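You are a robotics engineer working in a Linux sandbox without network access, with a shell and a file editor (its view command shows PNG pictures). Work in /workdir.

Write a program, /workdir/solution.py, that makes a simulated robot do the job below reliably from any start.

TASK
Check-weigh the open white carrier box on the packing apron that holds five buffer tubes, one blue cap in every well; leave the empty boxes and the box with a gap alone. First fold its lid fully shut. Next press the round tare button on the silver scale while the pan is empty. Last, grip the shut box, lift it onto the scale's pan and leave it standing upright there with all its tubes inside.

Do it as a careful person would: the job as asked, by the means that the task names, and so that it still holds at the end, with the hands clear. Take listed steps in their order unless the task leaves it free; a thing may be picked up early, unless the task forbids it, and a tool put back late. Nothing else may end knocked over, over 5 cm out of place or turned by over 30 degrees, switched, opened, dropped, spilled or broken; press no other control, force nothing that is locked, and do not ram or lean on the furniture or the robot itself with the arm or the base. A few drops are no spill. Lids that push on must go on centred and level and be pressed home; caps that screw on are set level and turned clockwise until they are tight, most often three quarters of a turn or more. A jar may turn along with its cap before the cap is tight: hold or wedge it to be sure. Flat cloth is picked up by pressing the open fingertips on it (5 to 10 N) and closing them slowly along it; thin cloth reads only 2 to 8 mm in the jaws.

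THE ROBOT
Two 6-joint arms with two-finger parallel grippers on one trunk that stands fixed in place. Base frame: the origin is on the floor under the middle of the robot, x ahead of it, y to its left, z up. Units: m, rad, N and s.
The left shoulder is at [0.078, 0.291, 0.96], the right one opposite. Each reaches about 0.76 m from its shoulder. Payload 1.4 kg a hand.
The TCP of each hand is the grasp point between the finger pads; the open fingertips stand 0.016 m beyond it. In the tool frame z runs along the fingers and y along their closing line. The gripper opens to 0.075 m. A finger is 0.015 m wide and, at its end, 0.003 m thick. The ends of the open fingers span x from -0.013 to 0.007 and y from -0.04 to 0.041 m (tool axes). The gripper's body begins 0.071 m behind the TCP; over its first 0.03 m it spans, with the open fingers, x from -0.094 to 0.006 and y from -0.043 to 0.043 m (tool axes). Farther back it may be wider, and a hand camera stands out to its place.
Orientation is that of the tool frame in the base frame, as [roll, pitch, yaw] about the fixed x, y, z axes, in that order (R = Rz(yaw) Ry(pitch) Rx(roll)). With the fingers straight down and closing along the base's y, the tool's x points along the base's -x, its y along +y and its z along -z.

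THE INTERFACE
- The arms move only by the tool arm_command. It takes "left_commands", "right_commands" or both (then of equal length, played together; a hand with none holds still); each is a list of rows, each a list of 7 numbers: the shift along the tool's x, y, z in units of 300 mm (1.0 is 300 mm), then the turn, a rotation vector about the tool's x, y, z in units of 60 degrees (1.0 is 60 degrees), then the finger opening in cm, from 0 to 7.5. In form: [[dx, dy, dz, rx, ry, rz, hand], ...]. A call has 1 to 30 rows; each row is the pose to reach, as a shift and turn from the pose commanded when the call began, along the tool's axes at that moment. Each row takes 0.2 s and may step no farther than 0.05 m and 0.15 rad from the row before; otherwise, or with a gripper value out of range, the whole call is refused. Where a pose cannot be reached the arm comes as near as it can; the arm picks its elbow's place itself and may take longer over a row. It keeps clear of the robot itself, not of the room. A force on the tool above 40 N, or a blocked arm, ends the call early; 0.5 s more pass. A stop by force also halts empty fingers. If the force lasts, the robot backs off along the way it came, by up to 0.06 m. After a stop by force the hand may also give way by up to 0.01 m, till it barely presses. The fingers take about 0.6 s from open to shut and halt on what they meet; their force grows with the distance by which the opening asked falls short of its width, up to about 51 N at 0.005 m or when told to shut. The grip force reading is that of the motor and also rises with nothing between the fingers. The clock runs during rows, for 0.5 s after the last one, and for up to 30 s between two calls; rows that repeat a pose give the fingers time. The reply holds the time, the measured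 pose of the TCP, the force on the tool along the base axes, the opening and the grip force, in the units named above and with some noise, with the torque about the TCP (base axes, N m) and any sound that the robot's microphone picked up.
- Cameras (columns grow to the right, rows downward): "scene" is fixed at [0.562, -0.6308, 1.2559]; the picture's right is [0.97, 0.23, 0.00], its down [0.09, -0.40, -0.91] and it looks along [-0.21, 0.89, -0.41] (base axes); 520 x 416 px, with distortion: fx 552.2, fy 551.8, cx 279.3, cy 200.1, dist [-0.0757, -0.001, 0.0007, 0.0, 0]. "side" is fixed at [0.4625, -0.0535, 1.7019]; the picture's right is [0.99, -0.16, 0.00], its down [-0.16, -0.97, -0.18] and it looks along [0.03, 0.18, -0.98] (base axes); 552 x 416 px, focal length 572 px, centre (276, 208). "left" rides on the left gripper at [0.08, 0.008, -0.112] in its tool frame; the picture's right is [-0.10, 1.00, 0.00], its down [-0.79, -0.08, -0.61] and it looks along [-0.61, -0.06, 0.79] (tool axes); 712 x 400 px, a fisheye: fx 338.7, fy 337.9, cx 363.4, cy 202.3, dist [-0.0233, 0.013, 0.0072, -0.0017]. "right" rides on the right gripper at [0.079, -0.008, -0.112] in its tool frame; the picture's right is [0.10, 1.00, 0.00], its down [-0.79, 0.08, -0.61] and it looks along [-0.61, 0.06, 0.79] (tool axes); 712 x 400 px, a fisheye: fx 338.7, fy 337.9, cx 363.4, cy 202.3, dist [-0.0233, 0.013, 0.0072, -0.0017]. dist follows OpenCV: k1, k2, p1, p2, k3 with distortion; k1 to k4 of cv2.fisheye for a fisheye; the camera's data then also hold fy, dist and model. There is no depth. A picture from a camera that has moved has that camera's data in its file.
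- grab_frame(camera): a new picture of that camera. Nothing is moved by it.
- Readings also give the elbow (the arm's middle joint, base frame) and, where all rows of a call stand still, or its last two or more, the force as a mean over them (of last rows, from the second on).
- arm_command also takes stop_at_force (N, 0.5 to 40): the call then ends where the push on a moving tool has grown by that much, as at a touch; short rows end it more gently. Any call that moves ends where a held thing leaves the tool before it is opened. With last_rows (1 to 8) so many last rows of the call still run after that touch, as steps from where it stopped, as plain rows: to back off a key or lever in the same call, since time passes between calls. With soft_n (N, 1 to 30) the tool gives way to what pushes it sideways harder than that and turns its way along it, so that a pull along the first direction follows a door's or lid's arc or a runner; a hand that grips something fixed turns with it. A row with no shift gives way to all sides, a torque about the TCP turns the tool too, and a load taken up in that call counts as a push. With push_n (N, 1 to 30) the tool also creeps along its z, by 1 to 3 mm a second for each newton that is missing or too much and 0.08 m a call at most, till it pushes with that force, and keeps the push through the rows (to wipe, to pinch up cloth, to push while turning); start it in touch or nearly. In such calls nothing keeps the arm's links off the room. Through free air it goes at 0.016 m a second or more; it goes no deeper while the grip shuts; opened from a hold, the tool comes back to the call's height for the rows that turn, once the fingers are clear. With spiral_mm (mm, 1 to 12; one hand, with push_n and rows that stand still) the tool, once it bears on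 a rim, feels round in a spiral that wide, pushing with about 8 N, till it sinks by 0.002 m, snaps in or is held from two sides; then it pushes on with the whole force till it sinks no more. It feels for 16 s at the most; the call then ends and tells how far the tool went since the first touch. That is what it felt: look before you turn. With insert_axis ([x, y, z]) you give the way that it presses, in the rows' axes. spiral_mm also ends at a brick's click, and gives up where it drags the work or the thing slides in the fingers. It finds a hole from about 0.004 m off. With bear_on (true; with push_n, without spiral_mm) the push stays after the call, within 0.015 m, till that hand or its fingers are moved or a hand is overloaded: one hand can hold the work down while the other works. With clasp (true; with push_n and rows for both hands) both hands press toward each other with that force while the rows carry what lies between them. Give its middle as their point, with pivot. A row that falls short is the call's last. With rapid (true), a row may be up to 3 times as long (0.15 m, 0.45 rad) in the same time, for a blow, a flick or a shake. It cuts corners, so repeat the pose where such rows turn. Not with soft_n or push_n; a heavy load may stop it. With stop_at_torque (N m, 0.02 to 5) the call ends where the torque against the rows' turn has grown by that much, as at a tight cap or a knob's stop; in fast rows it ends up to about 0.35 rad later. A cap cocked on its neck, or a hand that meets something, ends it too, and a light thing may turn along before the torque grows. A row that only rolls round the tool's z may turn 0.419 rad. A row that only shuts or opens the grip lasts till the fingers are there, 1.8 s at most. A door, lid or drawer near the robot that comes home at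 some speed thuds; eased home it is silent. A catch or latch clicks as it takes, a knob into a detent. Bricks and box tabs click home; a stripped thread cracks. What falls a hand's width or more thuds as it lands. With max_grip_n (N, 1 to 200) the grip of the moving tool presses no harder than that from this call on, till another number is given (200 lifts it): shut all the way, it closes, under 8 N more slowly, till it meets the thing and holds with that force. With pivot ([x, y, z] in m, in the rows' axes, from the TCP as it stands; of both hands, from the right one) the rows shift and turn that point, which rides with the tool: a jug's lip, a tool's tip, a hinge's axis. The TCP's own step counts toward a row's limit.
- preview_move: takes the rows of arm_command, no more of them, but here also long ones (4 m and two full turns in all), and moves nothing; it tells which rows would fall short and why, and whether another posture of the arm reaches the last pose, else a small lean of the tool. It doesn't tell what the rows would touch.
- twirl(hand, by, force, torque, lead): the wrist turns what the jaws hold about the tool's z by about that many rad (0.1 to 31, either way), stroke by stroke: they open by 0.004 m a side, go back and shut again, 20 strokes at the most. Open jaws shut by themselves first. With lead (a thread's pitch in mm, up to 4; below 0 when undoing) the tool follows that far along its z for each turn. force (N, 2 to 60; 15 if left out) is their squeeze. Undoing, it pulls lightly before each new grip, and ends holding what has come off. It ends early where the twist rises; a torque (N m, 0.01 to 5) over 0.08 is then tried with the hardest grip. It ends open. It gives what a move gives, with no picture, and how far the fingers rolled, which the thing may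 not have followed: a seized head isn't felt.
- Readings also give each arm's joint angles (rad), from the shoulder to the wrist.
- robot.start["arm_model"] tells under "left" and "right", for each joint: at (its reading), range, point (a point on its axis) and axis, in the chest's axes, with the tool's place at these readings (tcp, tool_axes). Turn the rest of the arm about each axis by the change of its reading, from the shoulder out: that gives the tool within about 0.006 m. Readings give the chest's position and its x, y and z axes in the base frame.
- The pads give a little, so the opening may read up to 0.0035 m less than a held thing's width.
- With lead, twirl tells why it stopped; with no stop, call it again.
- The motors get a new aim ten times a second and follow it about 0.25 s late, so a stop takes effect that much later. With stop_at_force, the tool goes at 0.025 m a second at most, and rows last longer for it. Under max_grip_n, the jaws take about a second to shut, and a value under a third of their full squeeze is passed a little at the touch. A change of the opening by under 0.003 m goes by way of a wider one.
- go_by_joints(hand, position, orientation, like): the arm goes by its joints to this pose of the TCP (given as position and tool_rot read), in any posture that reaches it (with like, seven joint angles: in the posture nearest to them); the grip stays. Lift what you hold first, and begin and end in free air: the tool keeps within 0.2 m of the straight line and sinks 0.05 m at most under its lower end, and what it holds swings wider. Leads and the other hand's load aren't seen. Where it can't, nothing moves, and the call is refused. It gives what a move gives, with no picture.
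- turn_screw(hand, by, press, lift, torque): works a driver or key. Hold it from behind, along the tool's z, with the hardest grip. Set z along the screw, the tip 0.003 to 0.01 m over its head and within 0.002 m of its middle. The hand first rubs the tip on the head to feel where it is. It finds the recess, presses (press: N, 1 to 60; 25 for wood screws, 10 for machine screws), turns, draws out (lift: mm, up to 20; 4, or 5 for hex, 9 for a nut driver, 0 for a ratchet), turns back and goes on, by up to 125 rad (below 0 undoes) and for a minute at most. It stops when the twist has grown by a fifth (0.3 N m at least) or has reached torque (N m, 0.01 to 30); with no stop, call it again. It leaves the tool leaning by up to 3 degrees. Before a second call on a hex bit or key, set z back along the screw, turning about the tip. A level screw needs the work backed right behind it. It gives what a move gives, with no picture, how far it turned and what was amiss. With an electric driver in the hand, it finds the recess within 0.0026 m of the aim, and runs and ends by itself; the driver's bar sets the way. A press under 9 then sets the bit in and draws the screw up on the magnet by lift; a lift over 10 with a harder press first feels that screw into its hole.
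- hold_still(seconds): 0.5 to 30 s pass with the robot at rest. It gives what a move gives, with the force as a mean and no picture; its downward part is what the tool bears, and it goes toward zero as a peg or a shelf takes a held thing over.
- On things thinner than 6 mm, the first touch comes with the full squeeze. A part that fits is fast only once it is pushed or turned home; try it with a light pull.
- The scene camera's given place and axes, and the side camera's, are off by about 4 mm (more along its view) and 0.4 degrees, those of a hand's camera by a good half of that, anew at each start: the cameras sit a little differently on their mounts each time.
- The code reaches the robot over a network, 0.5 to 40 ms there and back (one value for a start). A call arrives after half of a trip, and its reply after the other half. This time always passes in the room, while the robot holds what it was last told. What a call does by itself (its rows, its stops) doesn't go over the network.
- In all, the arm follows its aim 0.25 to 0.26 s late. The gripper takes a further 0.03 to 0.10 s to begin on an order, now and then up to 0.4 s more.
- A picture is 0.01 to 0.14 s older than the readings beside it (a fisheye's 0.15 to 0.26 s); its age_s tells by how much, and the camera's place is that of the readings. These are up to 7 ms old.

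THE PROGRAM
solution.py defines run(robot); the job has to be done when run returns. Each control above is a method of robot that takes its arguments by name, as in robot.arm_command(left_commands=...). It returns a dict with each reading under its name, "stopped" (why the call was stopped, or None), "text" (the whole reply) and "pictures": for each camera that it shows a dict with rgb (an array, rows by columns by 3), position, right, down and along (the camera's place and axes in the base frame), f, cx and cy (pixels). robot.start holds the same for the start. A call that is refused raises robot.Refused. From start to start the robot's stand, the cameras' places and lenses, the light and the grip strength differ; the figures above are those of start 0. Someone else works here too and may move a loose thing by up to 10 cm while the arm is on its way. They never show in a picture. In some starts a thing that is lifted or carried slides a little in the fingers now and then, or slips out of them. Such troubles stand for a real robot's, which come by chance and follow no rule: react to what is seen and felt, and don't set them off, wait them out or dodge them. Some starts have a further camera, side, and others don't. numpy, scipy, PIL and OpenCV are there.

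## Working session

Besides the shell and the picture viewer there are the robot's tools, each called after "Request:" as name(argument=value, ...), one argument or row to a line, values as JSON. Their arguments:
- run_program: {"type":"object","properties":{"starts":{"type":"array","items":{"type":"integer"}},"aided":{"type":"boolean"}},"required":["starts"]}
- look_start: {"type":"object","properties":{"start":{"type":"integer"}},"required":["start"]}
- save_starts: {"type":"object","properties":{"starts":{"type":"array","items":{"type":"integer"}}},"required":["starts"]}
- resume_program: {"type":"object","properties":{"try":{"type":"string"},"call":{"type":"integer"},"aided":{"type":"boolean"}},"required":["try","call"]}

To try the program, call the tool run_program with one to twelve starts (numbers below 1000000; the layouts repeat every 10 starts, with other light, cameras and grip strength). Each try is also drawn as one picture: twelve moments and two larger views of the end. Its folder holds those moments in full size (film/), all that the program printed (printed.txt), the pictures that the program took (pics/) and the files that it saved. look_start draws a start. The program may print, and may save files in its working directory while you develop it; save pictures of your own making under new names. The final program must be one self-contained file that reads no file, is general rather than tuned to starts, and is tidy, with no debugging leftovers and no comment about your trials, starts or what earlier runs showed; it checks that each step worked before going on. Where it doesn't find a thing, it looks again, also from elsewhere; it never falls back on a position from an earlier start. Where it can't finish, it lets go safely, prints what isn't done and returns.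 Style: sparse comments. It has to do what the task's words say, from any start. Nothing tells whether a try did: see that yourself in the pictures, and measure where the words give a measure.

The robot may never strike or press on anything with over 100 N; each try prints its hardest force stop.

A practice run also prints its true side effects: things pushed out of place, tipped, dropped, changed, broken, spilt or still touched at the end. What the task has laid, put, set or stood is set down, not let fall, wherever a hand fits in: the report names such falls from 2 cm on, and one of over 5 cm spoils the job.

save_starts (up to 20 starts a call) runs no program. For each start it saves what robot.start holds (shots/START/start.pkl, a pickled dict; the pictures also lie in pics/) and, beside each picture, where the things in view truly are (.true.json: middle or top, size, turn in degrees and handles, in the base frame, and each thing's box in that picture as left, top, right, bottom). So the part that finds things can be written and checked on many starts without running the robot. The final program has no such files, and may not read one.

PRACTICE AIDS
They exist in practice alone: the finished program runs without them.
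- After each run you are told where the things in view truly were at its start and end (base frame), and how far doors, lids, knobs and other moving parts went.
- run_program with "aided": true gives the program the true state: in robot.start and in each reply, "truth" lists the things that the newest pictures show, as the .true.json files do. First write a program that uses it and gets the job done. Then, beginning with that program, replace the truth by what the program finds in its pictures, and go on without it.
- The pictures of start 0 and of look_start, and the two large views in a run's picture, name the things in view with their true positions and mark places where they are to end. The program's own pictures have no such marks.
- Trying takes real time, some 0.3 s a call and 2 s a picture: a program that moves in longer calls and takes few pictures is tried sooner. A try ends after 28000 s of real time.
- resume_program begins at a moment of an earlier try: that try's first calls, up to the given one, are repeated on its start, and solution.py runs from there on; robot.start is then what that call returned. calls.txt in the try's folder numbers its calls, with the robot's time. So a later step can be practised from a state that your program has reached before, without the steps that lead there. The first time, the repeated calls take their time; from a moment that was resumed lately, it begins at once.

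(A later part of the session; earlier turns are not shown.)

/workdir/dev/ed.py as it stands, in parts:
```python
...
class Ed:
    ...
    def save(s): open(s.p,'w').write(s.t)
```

Request:
run_program(
  starts=[1207,2318,3429,4530,5641,6752,7863,8974,10085,21196,32207,43318],
  aided=false,
)

```text
start 1207: the program ran to its end; ended at 159 s after 159 calls; force stops 0; side effects: none; picture: runs/022_start1207/film.png
truly, at the start (base frame, m): box lid middle [0.55, 0.067, 0.883], turned to 120.0 degrees (shut 0.0, open 115.0); check scale tare button middle [0.462, -0.195, 0.839], slid to -0.0 (shut 0.0, open 0.002); carrier box middle [0.55, 0.05, 0.845], turned 0.0 degrees; check scale pan top [0.538, -0.15, 0.838], turned -90.0 degrees; check scale middle [0.52, -0.15, 0.829], turned -90.0 degrees; packed small tube middle [0.52, 0.05, 0.845], turned 0.0 degrees; packed small tube middle [0.535, 0.05, 0.845], turned 37.0 degrees; packed small tube middle [0.55, 0.05, 0.845], turned 74.0 degrees; packed small tube middle [0.565, 0.05, 0.845], turned 111.0 degrees; packed small tube middle [0.58, 0.05, 0.845], turned 148.0 degrees; loose small tube middle [0.64, -0.102, 0.826], turned 1.0 degrees; racked small tube middle [0.669, -0.174, 0.846], turned -147.0 degrees; racked small tube middle [0.671, -0.2, 0.846], turned -124.0 degrees; racked small tube middle [0.672, -0.226, 0.846], turned -101.0 degrees; top drawer middle [0.492, 0.09, 0.655], slid to 0.0 (shut 0.0, open 0.34); racked small tube middle [0.673, -0.252, 0.846], turned -78.0 degrees
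truly, at the end (base frame, m): box lid middle [0.545, -0.15, 0.889], turned to -0.0 degrees (shut 0.0, open 115.0); check scale tare button middle [0.462, -0.195, 0.839], slid to -0.0 (shut 0.0, open 0.002); carrier box middle [0.543, -0.149, 0.863], turned 60.0 degrees; check scale pan top [0.538, -0.15, 0.838], turned -90.0 degrees; packed small tube middle [0.528, -0.175, 0.863], turned 60.0 degrees; packed small tube middle [0.536, -0.162, 0.863], turned 97.0 degrees; packed small tube middle [0.543, -0.149, 0.863], turned 134.0 degrees; check scale middle [0.52, -0.15, 0.829], turned -90.0 degrees; packed small tube middle [0.55, -0.136, 0.863], turned 171.0 degrees; packed small tube middle [0.558, -0.123, 0.863], turned -152.0 degrees; racked small tube middle [0.672, -0.226, 0.846], turned -101.0 degrees; racked small tube middle [0.671, -0.2, 0.846], turned -124.0 degrees; racked small tube middle [0.673, -0.252, 0.846], turned -78.0 degrees; racked small tube middle [0.669, -0.174, 0.846], turned -147.0 degrees; racked small tube middle [0.675, -0.278, 0.846], turned -55.0 degrees; loose small tube middle [0.64, -0.102, 0.826], turned 1.0 degrees
truly, parts that move: box lid turns from 0 (shut) to 115 (open) degrees: 120 at the start, -0 to 120 on the way, -0 at the end; check scale tare button slides from 0 (shut) to 2 (open) mm: -0 at the start, -0 to 2 on the way, -0 at the end; top drawer slides from 0 (shut) to 340 (open) mm: 0 at the start, 0 to 0 on the way, 0 at the end; box lid turns from 0 (shut) to 115 (open) degrees: 120 at the start, 118.8 to 120 on the way, 118.8 at the end; box lid turns from 0 (shut) to 115 (open) degrees: 120 at the start, 120 to 120 on the way, 120 at the end; check button slides from 0 (shut) to 4 (open) mm: -0 at the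 start, -0 to -0 on the way, -0 at the end; box lid turns from 0 (shut) to 115 (open) degrees: 120 at the start, 120 to 120 on the way, 120 at the end; box lid turns from 0 (shut) to 115 (open) degrees: 104.5 at the start, 20.9 to 104.5 on the way, 20.9 at the end
Done: the shut box stands on the tared scale.

start 2318: the program ran to its end; ended at 157 s after 162 calls; force stops 0; side effects: none; picture: runs/022_start2318/film.png
truly, at the start (base frame, m): box lid middle [0.55, 0.117, 0.883], turned to 120.0 degrees (shut 0.0, open 115.0); check scale tare button middle [0.462, -0.145, 0.839], slid to -0.0 (shut 0.0, open 0.002); carrier box middle [0.55, 0.1, 0.845], turned 0.0 degrees; check scale pan top [0.538, -0.1, 0.838], turned -90.0 degrees; packed small tube middle [0.52, 0.1, 0.845], turned 0.0 degrees; packed small tube middle [0.535, 0.1, 0.845], turned 37.0 degrees; packed small tube middle [0.55, 0.1, 0.845], turned 74.0 degrees; check scale middle [0.52, -0.1, 0.829], turned -90.0 degrees; packed small tube middle [0.565, 0.1, 0.845], turned 111.0 degrees; packed small tube middle [0.58, 0.1, 0.845], turned 148.0 degrees; top drawer middle [0.492, 0.14, 0.655], slid to 0.0 (shut 0.0, open 0.34); box lid middle [0.702, 0.147, 0.883], turned to 120.0 degrees (shut 0.0, open 115.0); carrier box middle [0.685, 0.145, 0.845], turned -82.0 degrees; loose small tube middle [0.64, -0.052, 0.826], turned 1.0 degrees
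truly, at the end (base frame, m): box lid middle [0.539, -0.106, 0.889], turned to -0.0 degrees (shut 0.0, open 115.0); check scale tare button middle [0.462, -0.145, 0.839], slid to -0.0 (shut 0.0, open 0.002); carrier box middle [0.54, -0.105, 0.863], turned -61.0 degrees; check scale pan top [0.538, -0.1, 0.838], turned -90.0 degrees; packed small tube middle [0.54, -0.105, 0.863], turned 13.0 degrees; packed small tube middle [0.547, -0.119, 0.863], turned 50.0 degrees; packed small tube middle [0.532, -0.092, 0.863], turned -24.0 degrees; packed small tube middle [0.554, -0.132, 0.863], turned 87.0 degrees; packed small tube middle [0.525, -0.079, 0.863], turned -61.0 degrees; check scale middle [0.52, -0.1, 0.829], turned -90.0 degrees; racked small tube middle [0.675, -0.228, 0.846], turned -55.0 degrees; racked small tube middle [0.673, -0.202, 0.846], turned -78.0 degrees; racked small tube middle [0.672, -0.176, 0.846], turned -101.0 degrees; racked small tube middle [0.671, -0.15, 0.846], turned -124.0 degrees; racked small tube middle [0.669, -0.124, 0.846], turned -147.0 degrees; top drawer middle [0.492, 0.14, 0.655], slid to 0.0 (shut 0.0, open 0.34)
truly, parts that move: box lid turns from 0 (shut) to 115 (open) degrees: 120 at the start, 118.5 to 120 on the way, 118.5 at the end; check scale tare button slides from 0 (shut) to 2 (open) mm: -0 at the start, -0 to 2 on the way, -0 at the end; top drawer slides from 0 (shut) to 340 (open) mm: 0 at the start, 0 to 0 on the way, 0 at the end; box lid turns from 0 (shut) to 115 (open) degrees: 120 at the start, 120 to 120 on the way, 120 at the end; box lid turns from 0 (shut) to 115 (open) degrees: 120 at the start, -0 to 120 on the way, -0 at the end; box lid turns from 0 (shut) to 115 (open) degrees: 120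 at the start, 120 to 120 on the way, 120 at the end; box lid turns from 0 (shut) to 115 (open) degrees: 120 at the start, 120 to 120 on the way, 120 at the end; box lid turns from 0 (shut) to 115 (open) degrees: 104.6 at the start, 20 to 104.6 on the way, 20 at the end
Done: the shut box stands on the tared scale.

start 3429: the program ran to its end; ended at 167 s after 168 calls; force stops 0; side effects: none; picture: runs/022_start3429/film.png
truly, at the start (base frame, m): box lid middle [0.55, 0.067, 0.883], turned to 120.0 degrees (shut 0.0, open 115.0); check scale tare button middle [0.462, -0.195, 0.839], slid to -0.0 (shut 0.0, open 0.002); carrier box middle [0.55, 0.05, 0.845], turned 0.0 degrees; check scale pan top [0.538, -0.15, 0.838], turned -90.0 degrees; check scale middle [0.52, -0.15, 0.829], turned -90.0 degrees; packed small tube middle [0.52, 0.05, 0.845], turned 0.0 degrees; packed small tube middle [0.535, 0.05, 0.845], turned 37.0 degrees; packed small tube middle [0.55, 0.05, 0.845], turned 74.0 degrees; packed small tube middle [0.565, 0.05, 0.845], turned 111.0 degrees; packed small tube middle [0.58, 0.05, 0.845], turned 148.0 degrees; loose small tube middle [0.64, -0.101, 0.826], turned 1.0 degrees; reset button middle [0.696, 0.477, 0.895], slid to -0.0 (shut 0.0, open 0.004)
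truly, at the end (base frame, m): box lid middle [0.541, -0.152, 0.889], turned to -0.0 degrees (shut 0.0, open 115.0); check scale tare button middle [0.462, -0.195, 0.839], slid to -0.0 (shut 0.0, open 0.002); carrier box middle [0.539, -0.151, 0.863], turned 60.0 degrees; check scale pan top [0.538, -0.15, 0.838], turned -90.0 degrees; packed small tube middle [0.523, -0.177, 0.863], turned 60.0 degrees; packed small tube middle [0.531, -0.164, 0.863], turned 97.0 degrees; packed small tube middle [0.538, -0.151, 0.863], turned 134.0 degrees; check scale middle [0.52, -0.15, 0.829], turned -90.0 degrees; packed small tube middle [0.546, -0.138, 0.863], turned 170.0 degrees; packed small tube middle [0.554, -0.125, 0.863], turned -154.0 degrees; racked small tube middle [0.672, -0.226, 0.846], turned -101.0 degrees; racked small tube middle [0.671, -0.2, 0.846], turned -124.0 degrees; racked small tube middle [0.673, -0.252, 0.846], turned -78.0 degrees; racked small tube middle [0.669, -0.174, 0.846], turned -147.0 degrees; racked small tube middle [0.675, -0.278, 0.846], turned -55.0 degrees; loose small tube middle [0.64, -0.101, 0.826], turned 1.0 degrees
truly, parts that move: box lid turns from 0 (shut) to 115 (open) degrees: 120 at the start, -0 to 120 on the way, -0 at the end; check scale tare button slides from 0 (shut) to 2 (open) mm: -0 at the start, -0 to 2 on the way, -0 at the end; reset button slides from 0 (shut) to 4 (open) mm: -0 at the start, -0 to -0 on the way, -0 at the end; box lid turns from 0 (shut) to 115 (open) degrees: 120 at the start, 120 to 120 on the way, 120 at the end; box lid turns from 0 (shut) to 115 (open) degrees: 120 at the start, 120 to 120 on the way, 120 at the end; top drawer slides from 0 (shut) to 340 (open) mm: 0 at the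 start, 0 to 0 on the way, 0 at the end; check button slides from 0 (shut) to 4 (open) mm: -0 at the start, -0 to -0 on the way, -0 at the end; box lid turns from 0 (shut) to 115 (open) degrees: 120 at the start, 120 to 120 on the way, 120 at the end
Done: the shut box stands on the tared scale.

start 4530: the program ran to its end; ended at 162 s after 164 calls; force stops 0; side effects: none; picture: runs/022_start4530/film.png
truly, at the start (base frame, m): box lid middle [0.6, 0.167, 0.883], turned to 120.0 degrees (shut 0.0, open 115.0); check scale tare button middle [0.512, -0.095, 0.839], slid to -0.0 (shut 0.0, open 0.002); carrier box middle [0.6, 0.15, 0.845], turned 0.0 degrees; check scale pan top [0.588, -0.05, 0.838], turned -90.0 degrees; check scale middle [0.57, -0.05, 0.829], turned -90.0 degrees; packed small tube middle [0.57, 0.15, 0.845], turned 0.0 degrees; red-capped old-lot tube middle [0.73, -0.281, 0.83], turned -101.0 degrees; steel tray middle [0.735, -0.285, 0.828], turned -95.0 degrees; loose small tube middle [0.735, -0.311, 0.83], turned -78.0 degrees; packed small tube middle [0.585, 0.15, 0.845], turned 37.0 degrees; loose small tube middle [0.736, -0.245, 0.83], turned -113.0 degrees; racked small tube middle [0.725, -0.178, 0.846], turned -55.0 degrees; packed small tube middle [0.6, 0.15, 0.845], turned 74.0 degrees; racked small tube middle [0.723, -0.152, 0.846], turned -78.0 degrees; racked small tube middle [0.722, -0.126, 0.846], turned -101.0 degrees; packed small tube middle [0.615, 0.15, 0.845], turned 111.0 degrees
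truly, at the end (base frame, m): box lid middle [0.59, -0.052, 0.889], turned to -0.0 degrees (shut 0.0, open 115.0); check scale tare button middle [0.512, -0.095, 0.839], slid to -0.0 (shut 0.0, open 0.002); carrier box middle [0.592, -0.051, 0.863], turned -50.0 degrees; check scale pan top [0.588, -0.05, 0.838], turned -90.0 degrees; packed small tube middle [0.573, -0.028, 0.863], turned -52.0 degrees; packed small tube middle [0.583, -0.039, 0.863], turned -11.0 degrees; packed small tube middle [0.593, -0.051, 0.863], turned 24.0 degrees; check scale middle [0.57, -0.05, 0.829], turned -90.0 degrees; packed small tube middle [0.602, -0.062, 0.863], turned 60.0 degrees; packed small tube middle [0.612, -0.074, 0.863], turned 97.0 degrees; top drawer middle [0.542, 0.19, 0.655], slid to 0.0 (shut 0.0, open 0.34)
truly, parts that move: box lid turns from 0 (shut) to 115 (open) degrees: 120 at the start, -0 to 120 on the way, -0 at the end; check scale tare button slides from 0 (shut) to 2 (open) mm: -0 at the start, -0 to 2 on the way, -0 at the end; top drawer slides from 0 (shut) to 340 (open) mm: 0 at the start, 0 to 0 on the way, 0 at the end; box lid turns from 0 (shut) to 115 (open) degrees: 120 at the start, 120 to 120 on the way, 120 at the end; box lid turns from 0 (shut) to 115 (open) degrees: 120 at the start, 120 to 120 on the way, 120 at the end; box lid turns from 0 (shut) to 115 (open) degrees: 120 at the start, 120 to 120 on the way, 120 at the end; box lid turns from 0 (shut) to 115 (open) degrees: 121 at the start, 21.3 to 121 on the way, 21.3 at the end; box lid turns from 0 (shut) to 115 (open) degrees: 13.2 at the start, 13.2 to 13.2 on the way, 13.2 at the end
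Done: the shut box stands on the tared scale.

start 5641: the program ran to its end; ended at 166 s after 164 calls; force stops 0; side effects: none; picture: runs/022_start5641/film.png
truly, at the start (base frame, m): box lid middle [0.55, 0.067, 0.883], turned to 120.0 degrees (shut 0.0, open 115.0); check scale tare button middle [0.462, -0.195, 0.839], slid to -0.0 (shut 0.0, open 0.002); carrier box middle [0.55, 0.05, 0.845], turned 0.0 degrees; check scale pan top [0.538, -0.15, 0.838], turned -90.0 degrees; check scale middle [0.52, -0.15, 0.829], turned -90.0 degrees; packed small tube middle [0.52, 0.05, 0.845], turned 0.0 degrees; packed small tube middle [0.535, 0.05, 0.845], turned 37.0 degrees; packed small tube middle [0.55, 0.05, 0.845], turned 74.0 degrees; packed small tube middle [0.565, 0.05, 0.845], turned 111.0 degrees; packed small tube middle [0.58, 0.05, 0.845], turned 148.0 degrees; loose small tube middle [0.64, -0.102, 0.826], turned 1.0 degrees; racked small tube middle [0.669, -0.174, 0.846], turned -147.0 degrees; racked small tube middle [0.671, -0.2, 0.846], turned -124.0 degrees; racked small tube middle [0.672, -0.226, 0.846], turned -101.0 degrees; racked small tube middle [0.673, -0.252, 0.846], turned -78.0 degrees; racked small tube middle [0.675, -0.278, 0.846], turned -55.0 degrees
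truly, at the end (base frame, m): box lid middle [0.538, -0.156, 0.889], turned to -0.0 degrees (shut 0.0, open 115.0); check scale tare button middle [0.462, -0.195, 0.839], slid to -0.0 (shut 0.0, open 0.002); carrier box middle [0.536, -0.155, 0.863], turned 60.0 degrees; check scale pan top [0.538, -0.15, 0.838], turned -90.0 degrees; packed small tube middle [0.521, -0.181, 0.863], turned 60.0 degrees; packed small tube middle [0.529, -0.168, 0.863], turned 97.0 degrees; packed small tube middle [0.536, -0.154, 0.863], turned 134.0 degrees; packed small tube middle [0.544, -0.142, 0.863], turned 171.0 degrees; check scale middle [0.52, -0.15, 0.829], turned -90.0 degrees; packed small tube middle [0.551, -0.128, 0.863], turned -152.0 degrees; racked small tube middle [0.672, -0.226, 0.846], turned -101.0 degrees; racked small tube middle [0.671, -0.2, 0.846], turned -124.0 degrees; racked small tube middle [0.673, -0.252, 0.846], turned -78.0 degrees; racked small tube middle [0.669, -0.174, 0.846], turned -147.0 degrees; racked small tube middle [0.675, -0.278, 0.846], turned -55.0 degrees; loose small tube middle [0.64, -0.102, 0.826], turned 1.0 degrees
truly, parts that move: box lid turns from 0 (shut) to 115 (open) degrees: 120 at the start, -0 to 120 on the way, -0 at the end; check scale tare button slides from 0 (shut) to 2 (open) mm: -0 at the start, -0 to 2 on the way, -0 at the end; box lid turns from 0 (shut) to 115 (open) degrees: 120 at the start, 66.5 to 120 on the way, 66.5 at the end; box lid turns from 0 (shut) to 115 (open) degrees: 120 at the start, 120 to 120 on the way, 120 at the end; top drawer slides from 0 (shut) to 340 (open) mm: 0 at the start, 0 to 0 on the way, 0 at the end; check button slides from 0 (shut) to 4 (open) mm: -0 at the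 start, -0 to -0 on the way, -0 at the end; box lid turns from 0 (shut) to 115 (open) degrees: 120 at the start, 120 to 120 on the way, 120 at the end; box lid turns from 0 (shut) to 115 (open) degrees: 101.1 at the start, 101.1 to 101.1 on the way, 101.1 at the end
Done: the shut box stands on the tared scale.

start 6752: the program ran to its end; ended at 157 s after 157 calls; force stops 0; side effects: none; picture: runs/022_start6752/film.png
truly, at the start (base frame, m): box lid middle [0.55, 0.117, 0.883], turned to 120.0 degrees (shut 0.0, open 115.0); check scale tare button middle [0.462, -0.145, 0.839], slid to -0.0 (shut 0.0, open 0.002); carrier box middle [0.55, 0.1, 0.845], turned 0.0 degrees; check scale pan top [0.538, -0.1, 0.838], turned -90.0 degrees; check scale middle [0.52, -0.1, 0.829], turned -90.0 degrees; packed small tube middle [0.52, 0.1, 0.845], turned 0.0 degrees; packed small tube middle [0.535, 0.1, 0.845], turned 37.0 degrees; packed small tube middle [0.55, 0.1, 0.845], turned 74.0 degrees; packed small tube middle [0.565, 0.1, 0.845], turned 111.0 degrees; packed small tube middle [0.58, 0.1, 0.845], turned 148.0 degrees; loose small tube middle [0.64, -0.052, 0.826], turned 1.0 degrees
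truly, at the end (base frame, m): box lid middle [0.537, -0.102, 0.889], turned to -0.0 degrees (shut 0.0, open 115.0); check scale tare button middle [0.462, -0.145, 0.839], slid to -0.0 (shut 0.0, open 0.002); carrier box middle [0.539, -0.101, 0.863], turned -60.0 degrees; check scale pan top [0.538, -0.1, 0.838], turned -90.0 degrees; packed small tube middle [0.539, -0.101, 0.863], turned 14.0 degrees; packed small tube middle [0.546, -0.114, 0.863], turned 51.0 degrees; packed small tube middle [0.531, -0.088, 0.863], turned -23.0 degrees; packed small tube middle [0.554, -0.127, 0.863], turned 88.0 degrees; packed small tube middle [0.524, -0.075, 0.863], turned -60.0 degrees; check scale middle [0.52, -0.1, 0.829], turned -90.0 degrees; racked small tube middle [0.675, -0.228, 0.846], turned -55.0 degrees; racked small tube middle [0.673, -0.202, 0.846], turned -78.0 degrees; racked small tube middle [0.672, -0.176, 0.846], turned -101.0 degrees; racked small tube middle [0.671, -0.15, 0.846], turned -124.0 degrees; racked small tube middle [0.669, -0.124, 0.846], turned -147.0 degrees; top drawer middle [0.492, 0.14, 0.655], slid to 0.0 (shut 0.0, open 0.34)
truly, parts that move: box lid turns from 0 (shut) to 115 (open) degrees: 120 at the start, -0 to 120 on the way, -0 at the end; check scale tare button slides from 0 (shut) to 2 (open) mm: -0 at the start, -0 to 2 on the way, -0 at the end; box lid turns from 0 (shut) to 115 (open) degrees: 120 at the start, 119.9 to 120 on the way, 119.9 at the end; box lid turns from 0 (shut) to 115 (open) degrees: 120 at the start, 120 to 120 on the way, 120 at the end; box lid turns from 0 (shut) to 115 (open) degrees: 120 at the start, 120 to 120 on the way, 120 at the end; top drawer slides from 0 (shut) to 340 (open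) mm: 0 at the start, 0 to 0 on the way, 0 at the end; box lid turns from 0 (shut) to 115 (open) degrees: 102.5 at the start, 22.8 to 102.5 on the way, 22.8 at the end; box lid turns from 0 (shut) to 115 (open) degrees: 12.7 at the start, 12.6 to 12.7 on the way, 12.6 at the end
Done: the shut box stands on the tared scale.

start 7863: the program ran to its end; ended at 170 s after 169 calls; force stops 0; side effects: none; picture: runs/022_start7863/film.png
truly, at the start (base frame, m): box lid middle [0.6, 0.167, 0.883], turned to 120.0 degrees (shut 0.0, open 115.0); check scale tare button middle [0.512, -0.095, 0.839], slid to -0.0 (shut 0.0, open 0.002); carrier box middle [0.6, 0.15, 0.845], turned 0.0 degrees; check scale pan top [0.588, -0.05, 0.838], turned -90.0 degrees; check scale middle [0.57, -0.05, 0.829], turned -90.0 degrees; packed small tube middle [0.57, 0.15, 0.845], turned 0.0 degrees; packed small tube middle [0.585, 0.15, 0.845], turned 37.0 degrees; red-capped old-lot tube middle [0.73, -0.281, 0.83], turned -101.0 degrees; steel tray middle [0.735, -0.285, 0.828], turned -95.0 degrees; loose small tube middle [0.735, -0.311, 0.83], turned -78.0 degrees; packed small tube middle [0.6, 0.15, 0.845], turned 74.0 degrees; loose small tube middle [0.736, -0.245, 0.83], turned -113.0 degrees; racked small tube middle [0.725, -0.178, 0.846], turned -55.0 degrees; packed small tube middle [0.615, 0.15, 0.845], turned 111.0 degrees; racked small tube middle [0.723, -0.152, 0.846], turned -78.0 degrees; racked small tube middle [0.722, -0.126, 0.846], turned -101.0 degrees
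truly, at the end (base frame, m): box lid middle [0.587, -0.059, 0.889], turned to -0.0 degrees (shut 0.0, open 115.0); check scale tare button middle [0.512, -0.095, 0.839], slid to -0.0 (shut 0.0, open 0.002); carrier box middle [0.589, -0.058, 0.863], turned -62.0 degrees; check scale pan top [0.588, -0.05, 0.838], turned -90.0 degrees; packed small tube middle [0.603, -0.084, 0.863], turned 85.0 degrees; packed small tube middle [0.596, -0.071, 0.863], turned 49.0 degrees; packed small tube middle [0.589, -0.058, 0.863], turned 11.0 degrees; packed small tube middle [0.582, -0.044, 0.863], turned -24.0 degrees; packed small tube middle [0.575, -0.031, 0.863], turned -62.0 degrees; check scale middle [0.57, -0.05, 0.829], turned -90.0 degrees; top drawer middle [0.542, 0.19, 0.655], slid to 0.0 (shut 0.0, open 0.34)
truly, parts that move: box lid turns from 0 (shut) to 115 (open) degrees: 120 at the start, -0 to 120 on the way, -0 at the end; check scale tare button slides from 0 (shut) to 2 (open) mm: -0 at the start, -0 to 2 on the way, -0 at the end; top drawer slides from 0 (shut) to 340 (open) mm: 0 at the start, 0 to 0 on the way, 0 at the end; box lid turns from 0 (shut) to 115 (open) degrees: 120 at the start, 23.8 to 120 on the way, 23.8 at the end; box lid turns from 0 (shut) to 115 (open) degrees: 120 at the start, 120 to 120 on the way, 120 at the end; box lid turns from 0 (shut) to 115 (open) degrees: 120 at the start, 120 to 120 on the way, 120 at the end; box lid turns from 0 (shut) to 115 (open) degrees: 18.9 at the start, 18.8 to 18.9 on the way, 18.8 at the end; box lid turns from 0 (shut) to 115 (open) degrees: 15.7 at the start, 14.9 to 15.7 on the way, 14.9 at the end
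Done: the shut box stands on the tared scale.

start 8974: the program ran to its end; ended at 160 s after 163 calls; force stops 0; side effects: none; picture: runs/022_start8974/film.png
truly, at the start (base frame, m): box lid middle [0.55, 0.067, 0.883], turned to 120.0 degrees (shut 0.0, open 115.0); check scale tare button middle [0.462, -0.195, 0.839], slid to -0.0 (shut 0.0, open 0.002); carrier box middle [0.55, 0.05, 0.845], turned 0.0 degrees; check scale pan top [0.538, -0.15, 0.838], turned -90.0 degrees; check scale middle [0.52, -0.15, 0.829], turned -90.0 degrees; packed small tube middle [0.52, 0.05, 0.845], turned 0.0 degrees; packed small tube middle [0.535, 0.05, 0.845], turned 37.0 degrees; packed small tube middle [0.55, 0.05, 0.845], turned 74.0 degrees; packed small tube middle [0.565, 0.05, 0.845], turned 111.0 degrees; packed small tube middle [0.58, 0.05, 0.845], turned 148.0 degrees; loose small tube middle [0.64, -0.102, 0.826], turned 1.0 degrees; racked small tube middle [0.669, -0.174, 0.846], turned -147.0 degrees; racked small tube middle [0.671, -0.2, 0.846], turned -124.0 degrees; racked small tube middle [0.672, -0.226, 0.846], turned -101.0 degrees; racked small tube middle [0.673, -0.252, 0.846], turned -78.0 degrees; racked small tube middle [0.675, -0.278, 0.846], turned -55.0 degrees
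truly, at the end (base frame, m): box lid middle [0.54, -0.156, 0.889], turned to -0.0 degrees (shut 0.0, open 115.0); check scale tare button middle [0.462, -0.195, 0.839], slid to -0.0 (shut 0.0, open 0.002); carrier box middle [0.538, -0.154, 0.863], turned 60.0 degrees; check scale pan top [0.538, -0.15, 0.838], turned -90.0 degrees; packed small tube middle [0.523, -0.18, 0.863], turned 60.0 degrees; packed small tube middle [0.53, -0.167, 0.863], turned 97.0 degrees; packed small tube middle [0.538, -0.154, 0.863], turned 134.0 degrees; check scale middle [0.52, -0.15, 0.829], turned -90.0 degrees; packed small tube middle [0.545, -0.141, 0.863], turned 170.0 degrees; packed small tube middle [0.553, -0.128, 0.863], turned -153.0 degrees; racked small tube middle [0.672, -0.226, 0.846], turned -101.0 degrees; racked small tube middle [0.671, -0.2, 0.846], turned -124.0 degrees; racked small tube middle [0.673, -0.252, 0.846], turned -78.0 degrees; racked small tube middle [0.669, -0.174, 0.846], turned -147.0 degrees; racked small tube middle [0.675, -0.278, 0.846], turned -55.0 degrees; loose small tube middle [0.64, -0.102, 0.826], turned 1.0 degrees
truly, parts that move: box lid turns from 0 (shut) to 115 (open) degrees: 120 at the start, -0 to 120 on the way, -0 at the end; check scale tare button slides from 0 (shut) to 2 (open) mm: -0 at the start, -0 to 2 on the way, -0 at the end; box lid turns from 0 (shut) to 115 (open) degrees: 120 at the start, 120 to 120 on the way, 120 at the end; box lid turns from 0 (shut) to 115 (open) degrees: 120 at the start, 120 to 120 on the way, 120 at the end; top drawer slides from 0 (shut) to 340 (open) mm: 0 at the start, 0 to 0 on the way, 0 at the end; check button slides from 0 (shut) to 4 (open) mm: -0 at the start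, -0 to -0 on the way, -0 at the end; box lid turns from 0 (shut) to 115 (open) degrees: 120 at the start, 120 to 120 on the way, 120 at the end; box lid turns from 0 (shut) to 115 (open) degrees: 105.5 at the start, 30.1 to 105.5 on the way, 30.1 at the end
Done: the shut box stands on the tared scale.

start 10085: the program ran to its end; ended at 166 s after 168 calls; force stops 0; side effects: none; picture: runs/022_start10085/film.png
truly, at the start (base frame, m): box lid middle [0.55, 0.117, 0.883], turned to 120.0 degrees (shut 0.0, open 115.0); check scale tare button middle [0.462, -0.145, 0.839], slid to -0.0 (shut 0.0, open 0.002); carrier box middle [0.55, 0.1, 0.845], turned 0.0 degrees; check scale pan top [0.538, -0.1, 0.838], turned -90.0 degrees; packed small tube middle [0.52, 0.1, 0.845], turned 0.0 degrees; packed small tube middle [0.535, 0.1, 0.845], turned 37.0 degrees; check scale middle [0.52, -0.1, 0.829], turned -90.0 degrees; packed small tube middle [0.55, 0.1, 0.845], turned 74.0 degrees; packed small tube middle [0.565, 0.1, 0.845], turned 111.0 degrees; packed small tube middle [0.58, 0.1, 0.845], turned 148.0 degrees; top drawer middle [0.492, 0.14, 0.655], slid to 0.0 (shut 0.0, open 0.34); loose small tube middle [0.64, -0.052, 0.826], turned 1.0 degrees; box lid middle [0.702, 0.147, 0.883], turned to 120.0 degrees (shut 0.0, open 115.0); carrier box middle [0.685, 0.145, 0.845], turned -82.0 degrees; racked small tube middle [0.669, -0.124, 0.846], turned -147.0 degrees
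truly, at the end (base frame, m): box lid middle [0.539, -0.104, 0.889], turned to -0.0 degrees (shut 0.0, open 115.0); check scale tare button middle [0.462, -0.145, 0.839], slid to -0.0 (shut 0.0, open 0.002); carrier box middle [0.541, -0.103, 0.863], turned -60.0 degrees; check scale pan top [0.538, -0.1, 0.838], turned -90.0 degrees; packed small tube middle [0.541, -0.103, 0.863], turned 14.0 degrees; packed small tube middle [0.549, -0.116, 0.863], turned 51.0 degrees; packed small tube middle [0.534, -0.09, 0.863], turned -23.0 degrees; packed small tube middle [0.556, -0.129, 0.863], turned 88.0 degrees; packed small tube middle [0.526, -0.077, 0.863], turned -60.0 degrees; check scale middle [0.52, -0.1, 0.829], turned -90.0 degrees; racked small tube middle [0.675, -0.228, 0.846], turned -55.0 degrees; racked small tube middle [0.673, -0.202, 0.846], turned -78.0 degrees; racked small tube middle [0.672, -0.176, 0.846], turned -101.0 degrees; racked small tube middle [0.671, -0.15, 0.846], turned -124.0 degrees; racked small tube middle [0.669, -0.124, 0.846], turned -147.0 degrees; top drawer middle [0.492, 0.14, 0.655], slid to 0.0 (shut 0.0, open 0.34)
truly, parts that move: box lid turns from 0 (shut) to 115 (open) degrees: 120 at the start, 120 to 120 on the way, 120 at the end; check scale tare button slides from 0 (shut) to 2 (open) mm: -0 at the start, -0 to 2 on the way, -0 at the end; top drawer slides from 0 (shut) to 340 (open) mm: 0 at the start, 0 to 0 on the way, 0 at the end; box lid turns from 0 (shut) to 115 (open) degrees: 120 at the start, 120 to 120 on the way, 120 at the end; box lid turns from 0 (shut) to 115 (open) degrees: 120 at the start, -0 to 120 on the way, -0 at the end; box lid turns from 0 (shut) to 115 (open) degrees: 120 at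 the start, 120 to 120 on the way, 120 at the end; box lid turns from 0 (shut) to 115 (open) degrees: 119.6 at the start, 19.1 to 119.6 on the way, 19.1 at the end; box lid turns from 0 (shut) to 115 (open) degrees: 13.8 at the start, 13.7 to 13.8 on the way, 13.7 at the end
Done: the shut box stands on the tared scale.

start 21196: the program ran to its end; ended at 156 s after 158 calls; force stops 0; side effects: none; picture: runs/022_start21196/film.png
truly, at the start (base frame, m): box lid middle [0.6, 0.167, 0.883], turned to 120.0 degrees (shut 0.0, open 115.0); check scale tare button middle [0.512, -0.095, 0.839], slid to -0.0 (shut 0.0, open 0.002); carrier box middle [0.6, 0.15, 0.845], turned 0.0 degrees; check scale pan top [0.588, -0.05, 0.838], turned -90.0 degrees; packed small tube middle [0.57, 0.15, 0.845], turned 0.0 degrees; packed small tube middle [0.585, 0.15, 0.845], turned 37.0 degrees; packed small tube middle [0.6, 0.15, 0.845], turned 74.0 degrees; check scale middle [0.57, -0.05, 0.829], turned -90.0 degrees; packed small tube middle [0.615, 0.15, 0.845], turned 111.0 degrees; packed small tube middle [0.63, 0.15, 0.845], turned 148.0 degrees
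truly, at the end (base frame, m): box lid middle [0.589, -0.054, 0.889], turned to -0.0 degrees (shut 0.0, open 115.0); check scale tare button middle [0.512, -0.095, 0.839], slid to -0.0 (shut 0.0, open 0.002); carrier box middle [0.591, -0.052, 0.863], turned -36.0 degrees; check scale pan top [0.588, -0.05, 0.838], turned -90.0 degrees; packed small tube middle [0.567, -0.034, 0.863], turned -37.0 degrees; packed small tube middle [0.579, -0.043, 0.863], turned 0.0 degrees; packed small tube middle [0.591, -0.052, 0.863], turned 37.0 degrees; check scale middle [0.57, -0.05, 0.829], turned -90.0 degrees; packed small tube middle [0.603, -0.061, 0.863], turned 74.0 degrees; packed small tube middle [0.616, -0.069, 0.863], turned 111.0 degrees; top drawer middle [0.542, 0.19, 0.655], slid to 0.0 (shut 0.0, open 0.34)
truly, parts that move: box lid turns from 0 (shut) to 115 (open) degrees: 120 at the start, -0 to 120 on the way, -0 at the end; check scale tare button slides from 0 (shut) to 2 (open) mm: -0 at the start, -0 to 2 on the way, -0 at the end; box lid turns from 0 (shut) to 115 (open) degrees: 120 at the start, 28.3 to 120 on the way, 28.3 at the end; box lid turns from 0 (shut) to 115 (open) degrees: 120 at the start, 120 to 120 on the way, 120 at the end; top drawer slides from 0 (shut) to 340 (open) mm: 0 at the start, 0 to 0 on the way, 0 at the end; box lid turns from 0 (shut) to 115 (open) degrees: 120 at the start, 120 to 120 on the way, 120 at the end; box lid turns from 0 (shut) to 115 (open) degrees: 19.4 at the start, 19.4 to 19.4 on the way, 19.4 at the end; box lid turns from 0 (shut) to 115 (open) degrees: 17.9 at the start, 17.9 to 17.9 on the way, 17.9 at the end
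Done: the shut box stands on the tared scale.

start 32207: the program ran to its end; ended at 165 s after 170 calls; force stops 0; side effects: none; picture: runs/022_start32207/film.png
truly, at the start (base frame, m): box lid middle [0.55, 0.067, 0.883], turned to 120.0 degrees (shut 0.0, open 115.0); check scale tare button middle [0.462, -0.195, 0.839], slid to -0.0 (shut 0.0, open 0.002); carrier box middle [0.55, 0.05, 0.845], turned 0.0 degrees; check scale pan top [0.538, -0.15, 0.838], turned -90.0 degrees; check scale middle [0.52, -0.15, 0.829], turned -90.0 degrees; packed small tube middle [0.52, 0.05, 0.845], turned 0.0 degrees; packed small tube middle [0.535, 0.05, 0.845], turned 37.0 degrees; packed small tube middle [0.55, 0.05, 0.845], turned 74.0 degrees; packed small tube middle [0.565, 0.05, 0.845], turned 111.0 degrees; packed small tube middle [0.58, 0.05, 0.845], turned 148.0 degrees; loose small tube middle [0.64, -0.102, 0.826], turned 1.0 degrees; racked small tube middle [0.669, -0.174, 0.846], turned -147.0 degrees; racked small tube middle [0.671, -0.2, 0.846], turned -124.0 degrees; racked small tube middle [0.672, -0.226, 0.846], turned -101.0 degrees; racked small tube middle [0.673, -0.252, 0.846], turned -78.0 degrees; top drawer middle [0.492, 0.09, 0.655], slid to 0.0 (shut 0.0, open 0.34)
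truly, at the end (base frame, m): box lid middle [0.542, -0.149, 0.889], turned to -0.0 degrees (shut 0.0, open 115.0); check scale tare button middle [0.462, -0.195, 0.839], slid to -0.0 (shut 0.0, open 0.002); carrier box middle [0.54, -0.148, 0.863], turned 59.0 degrees; check scale pan top [0.538, -0.15, 0.838], turned -90.0 degrees; packed small tube middle [0.525, -0.174, 0.863], turned 60.0 degrees; packed small tube middle [0.533, -0.161, 0.863], turned 97.0 degrees; packed small tube middle [0.54, -0.148, 0.863], turned 134.0 degrees; check scale middle [0.52, -0.15, 0.829], turned -90.0 degrees; packed small tube middle [0.547, -0.135, 0.863], turned 170.0 degrees; packed small tube middle [0.555, -0.121, 0.863], turned -153.0 degrees; racked small tube middle [0.672, -0.226, 0.846], turned -101.0 degrees; racked small tube middle [0.671, -0.2, 0.846], turned -124.0 degrees; racked small tube middle [0.673, -0.252, 0.846], turned -78.0 degrees; racked small tube middle [0.669, -0.174, 0.846], turned -147.0 degrees; racked small tube middle [0.675, -0.278, 0.846], turned -55.0 degrees; loose small tube middle [0.64, -0.102, 0.826], turned 1.0 degrees
truly, parts that move: box lid turns from 0 (shut) to 115 (open) degrees: 120 at the start, -0 to 120 on the way, -0 at the end; check scale tare button slides from 0 (shut) to 2 (open) mm: -0 at the start, -0 to 2 on the way, -0 at the end; top drawer slides from 0 (shut) to 340 (open) mm: 0 at the start, 0 to 0 on the way, 0 at the end; box lid turns from 0 (shut) to 115 (open) degrees: 120 at the start, 120 to 120 on the way, 120 at the end; box lid turns from 0 (shut) to 115 (open) degrees: 120 at the start, 120 to 120 on the way, 120 at the end; check button slides from 0 (shut) to 4 (open) mm: -0 at the start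, -0 to -0 on the way, -0 at the end; box lid turns from 0 (shut) to 115 (open) degrees: 120 at the start, 120 to 120 on the way, 120 at the end; box lid turns from 0 (shut) to 115 (open) degrees: 102 at the start, 20.7 to 102 on the way, 20.7 at the end
Done: the shut box stands on the tared scale.

start 43318: the program ran to its end; ended at 166 s after 169 calls; force stops 0; side effects: none; picture: runs/022_start43318/film.png
truly, at the start (base frame, m): box lid middle [0.55, 0.117, 0.883], turned to 120.0 degrees (shut 0.0, open 115.0); check scale tare button middle [0.462, -0.145, 0.839], slid to -0.0 (shut 0.0, open 0.002); carrier box middle [0.55, 0.1, 0.845], turned 0.0 degrees; check scale pan top [0.538, -0.1, 0.838], turned -90.0 degrees; packed small tube middle [0.52, 0.1, 0.845], turned 0.0 degrees; packed small tube middle [0.535, 0.1, 0.845], turned 37.0 degrees; packed small tube middle [0.55, 0.1, 0.845], turned 74.0 degrees; packed small tube middle [0.565, 0.1, 0.845], turned 111.0 degrees; check scale middle [0.52, -0.1, 0.829], turned -90.0 degrees; packed small tube middle [0.58, 0.1, 0.845], turned 148.0 degrees; top drawer middle [0.492, 0.14, 0.655], slid to 0.0 (shut 0.0, open 0.34); box lid middle [0.702, 0.147, 0.883], turned to 120.0 degrees (shut 0.0, open 115.0); carrier box middle [0.685, 0.145, 0.845], turned -82.0 degrees; loose small tube middle [0.64, -0.052, 0.826], turned 1.0 degrees; racked small tube middle [0.669, -0.124, 0.846], turned -147.0 degrees
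truly, at the end (base frame, m): box lid middle [0.54, -0.105, 0.889], turned to -0.0 degrees (shut 0.0, open 115.0); check scale tare button middle [0.462, -0.145, 0.839], slid to -0.0 (shut 0.0, open 0.002); carrier box middle [0.542, -0.104, 0.863], turned -60.0 degrees; check scale pan top [0.538, -0.1, 0.838], turned -90.0 degrees; packed small tube middle [0.542, -0.104, 0.863], turned 14.0 degrees; packed small tube middle [0.55, -0.117, 0.863], turned 51.0 degrees; packed small tube middle [0.535, -0.091, 0.863], turned -23.0 degrees; packed small tube middle [0.557, -0.13, 0.863], turned 88.0 degrees; packed small tube middle [0.527, -0.077, 0.863], turned -60.0 degrees; check scale middle [0.52, -0.1, 0.829], turned -90.0 degrees; racked small tube middle [0.675, -0.228, 0.846], turned -55.0 degrees; racked small tube middle [0.673, -0.202, 0.846], turned -78.0 degrees; racked small tube middle [0.672, -0.176, 0.846], turned -101.0 degrees; racked small tube middle [0.671, -0.15, 0.846], turned -124.0 degrees; racked small tube middle [0.669, -0.124, 0.846], turned -147.0 degrees; top drawer middle [0.492, 0.14, 0.655], slid to 0.0 (shut 0.0, open 0.34)
truly, parts that move: box lid turns from 0 (shut) to 115 (open) degrees: 120 at the start, 18.1 to 120 on the way, 18.1 at the end; check scale tare button slides from 0 (shut) to 2 (open) mm: -0 at the start, -0 to 2 on the way, -0 at the end; top drawer slides from 0 (shut) to 340 (open) mm: 0 at the start, 0 to 0 on the way, 0 at the end; box lid turns from 0 (shut) to 115 (open) degrees: 120 at the start, 120 to 120 on the way, 120 at the end; box lid turns from 0 (shut) to 115 (open) degrees: 120 at the start, 120 to 120 on the way, 120 at the end; box lid turns from 0 (shut) to 115 (open) degrees: 102.8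 at the start, 28.8 to 102.8 on the way, 28.8 at the end; box lid turns from 0 (shut) to 115 (open) degrees: 12.1 at the start, 12 to 12.1 on the way, 12 at the end; box lid turns from 0 (shut) to 115 (open) degrees: 2.4 at the start, 2.3 to 2.4 on the way, 2.3 at the end
Done: the shut box stands on the tared scale.
```

```bash
cd /workdir && python - <<'E'
import glob,re
from PIL import Image, ImageDraw
runs=sorted(glob.glob('runs/021_*'))+sorted(glob.glob('runs/022_*'),key=lambda r:int(r.split('start')[1]))
W,H=260,200
M=Image.new('RGB',(6*W,4*H))
for i,r in enumerate(runs):
    im=Image.open(sorted(glob.glob(r+'/film/*.png'))[-1]).convert('RGB')
    w,h=im.size
    c=im.crop((int(w*.35),int(h*.5),w,h)).resize((W,H),Image.LANCZOS)
    ImageDraw.Draw(c).text((3,3),r.split('start')[1],fill=(255,255,0))
    M.paste(c,((i%6)*W,(i//6)*H))
M.save('dev/ends_unaided.png')
print(len(runs),im.size)
E
ls runs/022_start21196/pics | grep png | tail -25; cat runs/022_*/printed.txt | sort | uniq -c; for r in runs/021_* runs/022_*; do cmp -s $r/solution.py solution.py || echo differs $r; done
```

```text
24 (640, 400)
068_left.png
072_left.png
075_left.png
079_left.png
082_left.png
088_left.png
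094_right.png
098_right.png
101_right.png
105_right.png
117_left.png
121_left.png
125_left.png
128_left.png
132_left.png
138_left.png
142_left.png
145_left.png
149_left.png
152_left.png
155_left.png
159_left.png
161_left.png
164_left.png
180_left.png
     12 Done: the shut box stands on the tared scale.
```

View /workdir/dev/ends_unaided.png

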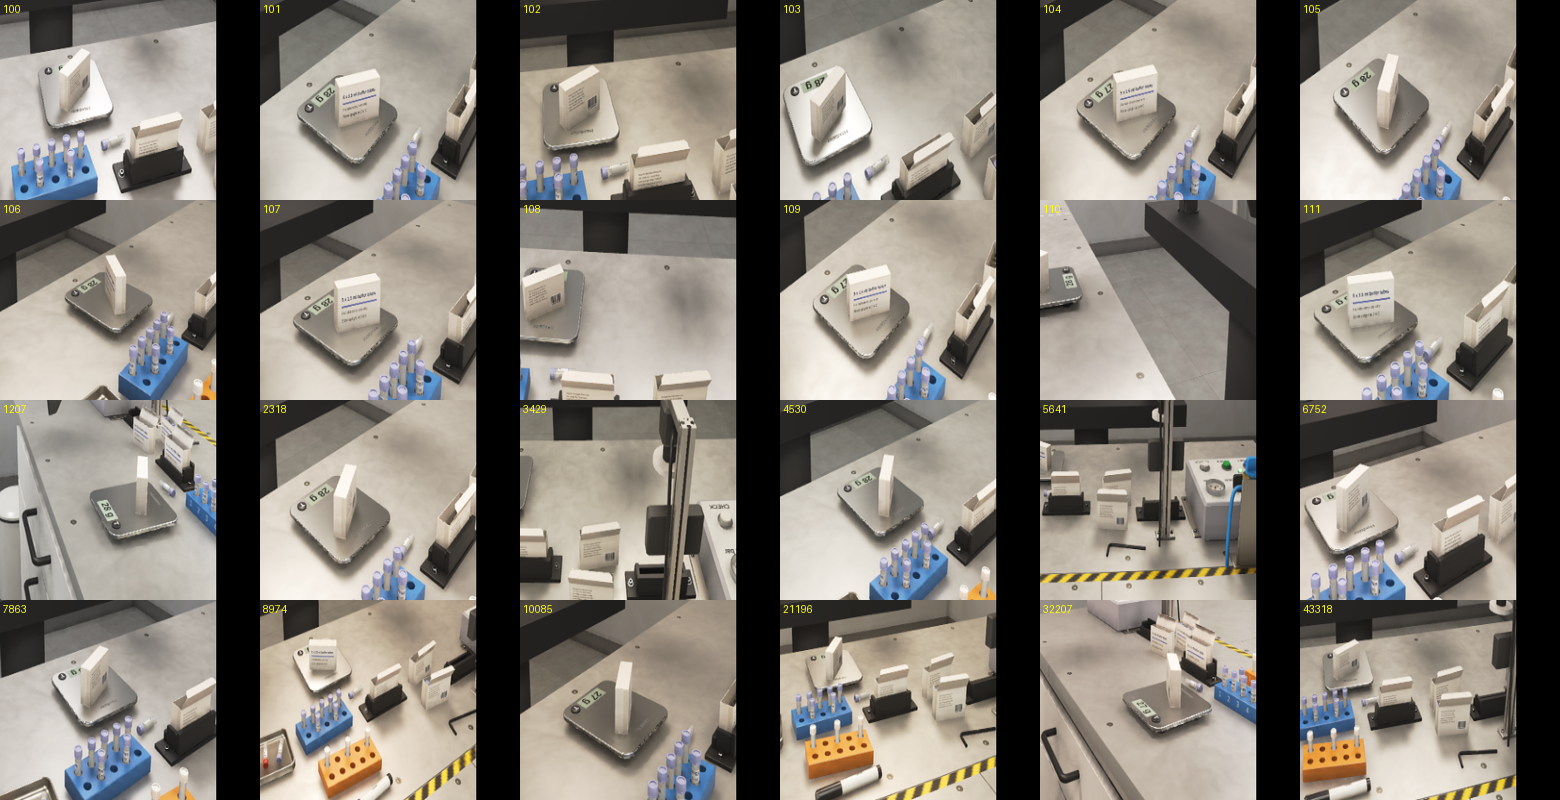

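```bash
cd /workdir && python - <<'E'
import glob
from PIL import Image, ImageDraw
runs=['runs/021_start108','runs/021_start110','runs/022_start3429','runs/022_start5641']
M=Image.new('RGB',(4*500,2*400))
for i,r in enumerate(runs):
    f=sorted(glob.glob(r+'/film/*.png'))
    for j,p in enumerate((f[0],f[-1])):
        im=Image.open(p).convert('RGB').crop((70,0,570,400))
        ImageDraw.Draw(im).text((3,3),r.split('start')[1]+(' start',' end')[j],fill=(255,255,0))
        M.paste(im,(i*500,j*400))
M.save('dev/ends_unaided2.png')
E
python -m pyflakes solution.py 2>&1 | head; grep -n "open(\|truth\|imwrite\|#" solution.py; md5sum solution.py
```

```text
python3.13: No module named pyflakes
613:# How far each joint stops short of its aim (rad), turning either way.
739:CREEP = 0.004  # the soft arm gives forward by this much as it bears down
741:# Fingertip places (y, z) in the box's frame. The path rises at first, so that friction helps the lid over its top.
26b99d92ee5ffdf535b2bf1b66e1db8f  solution.py
```

View /workdir/dev/ends_unaided2.png

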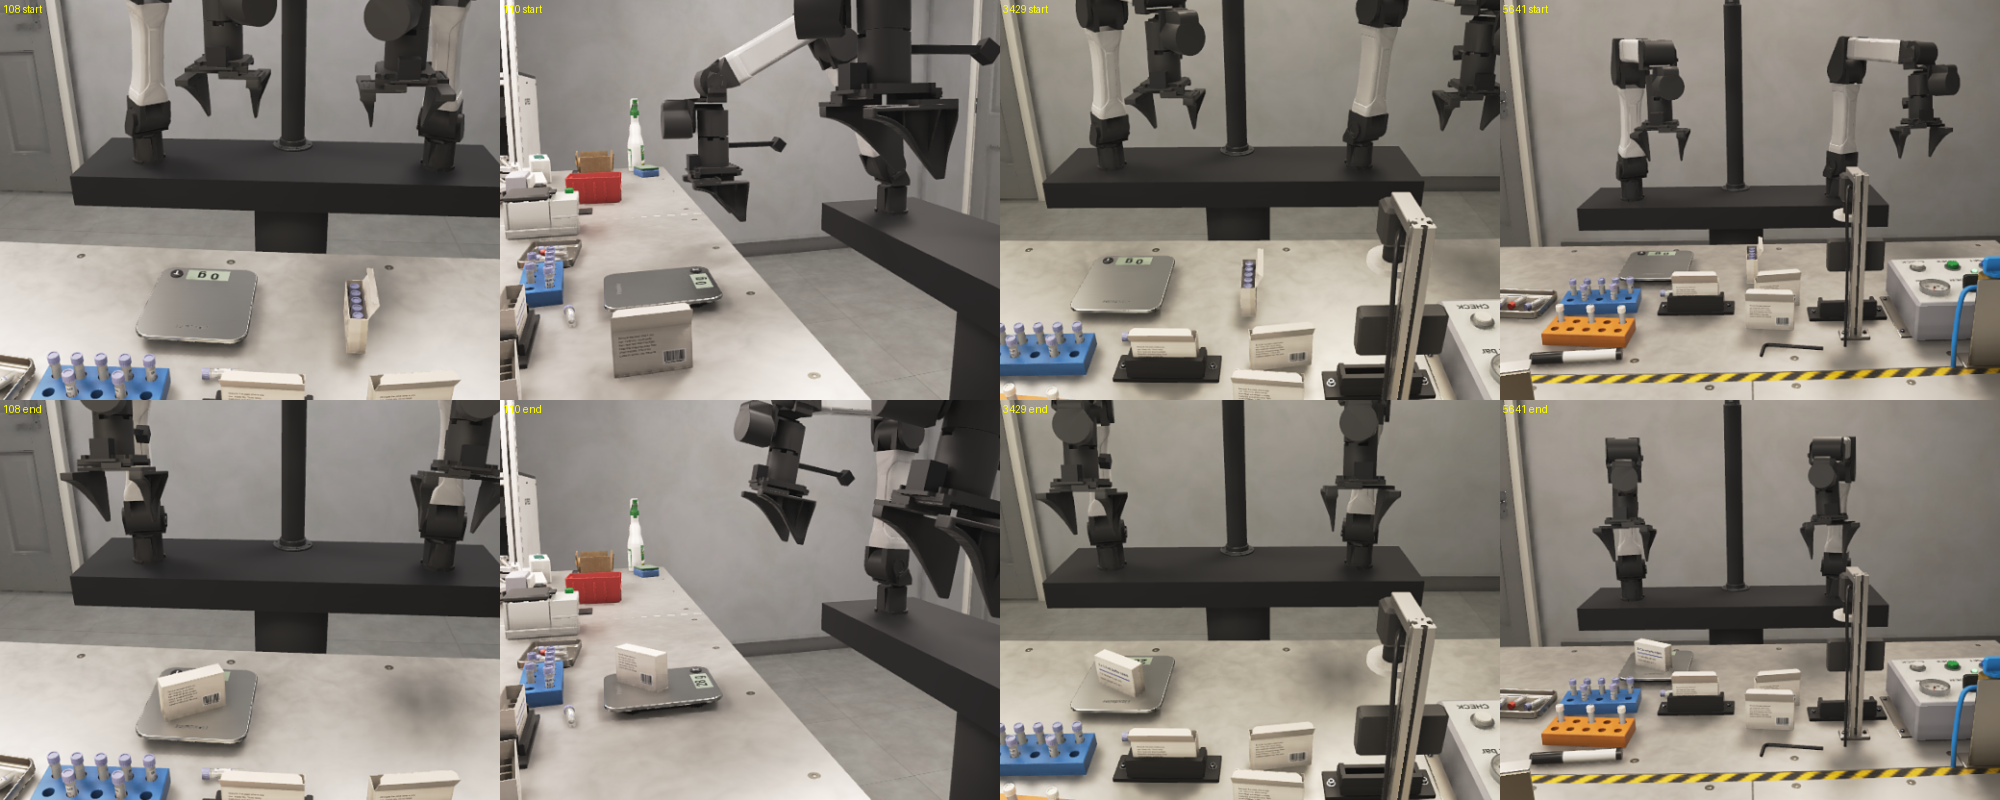

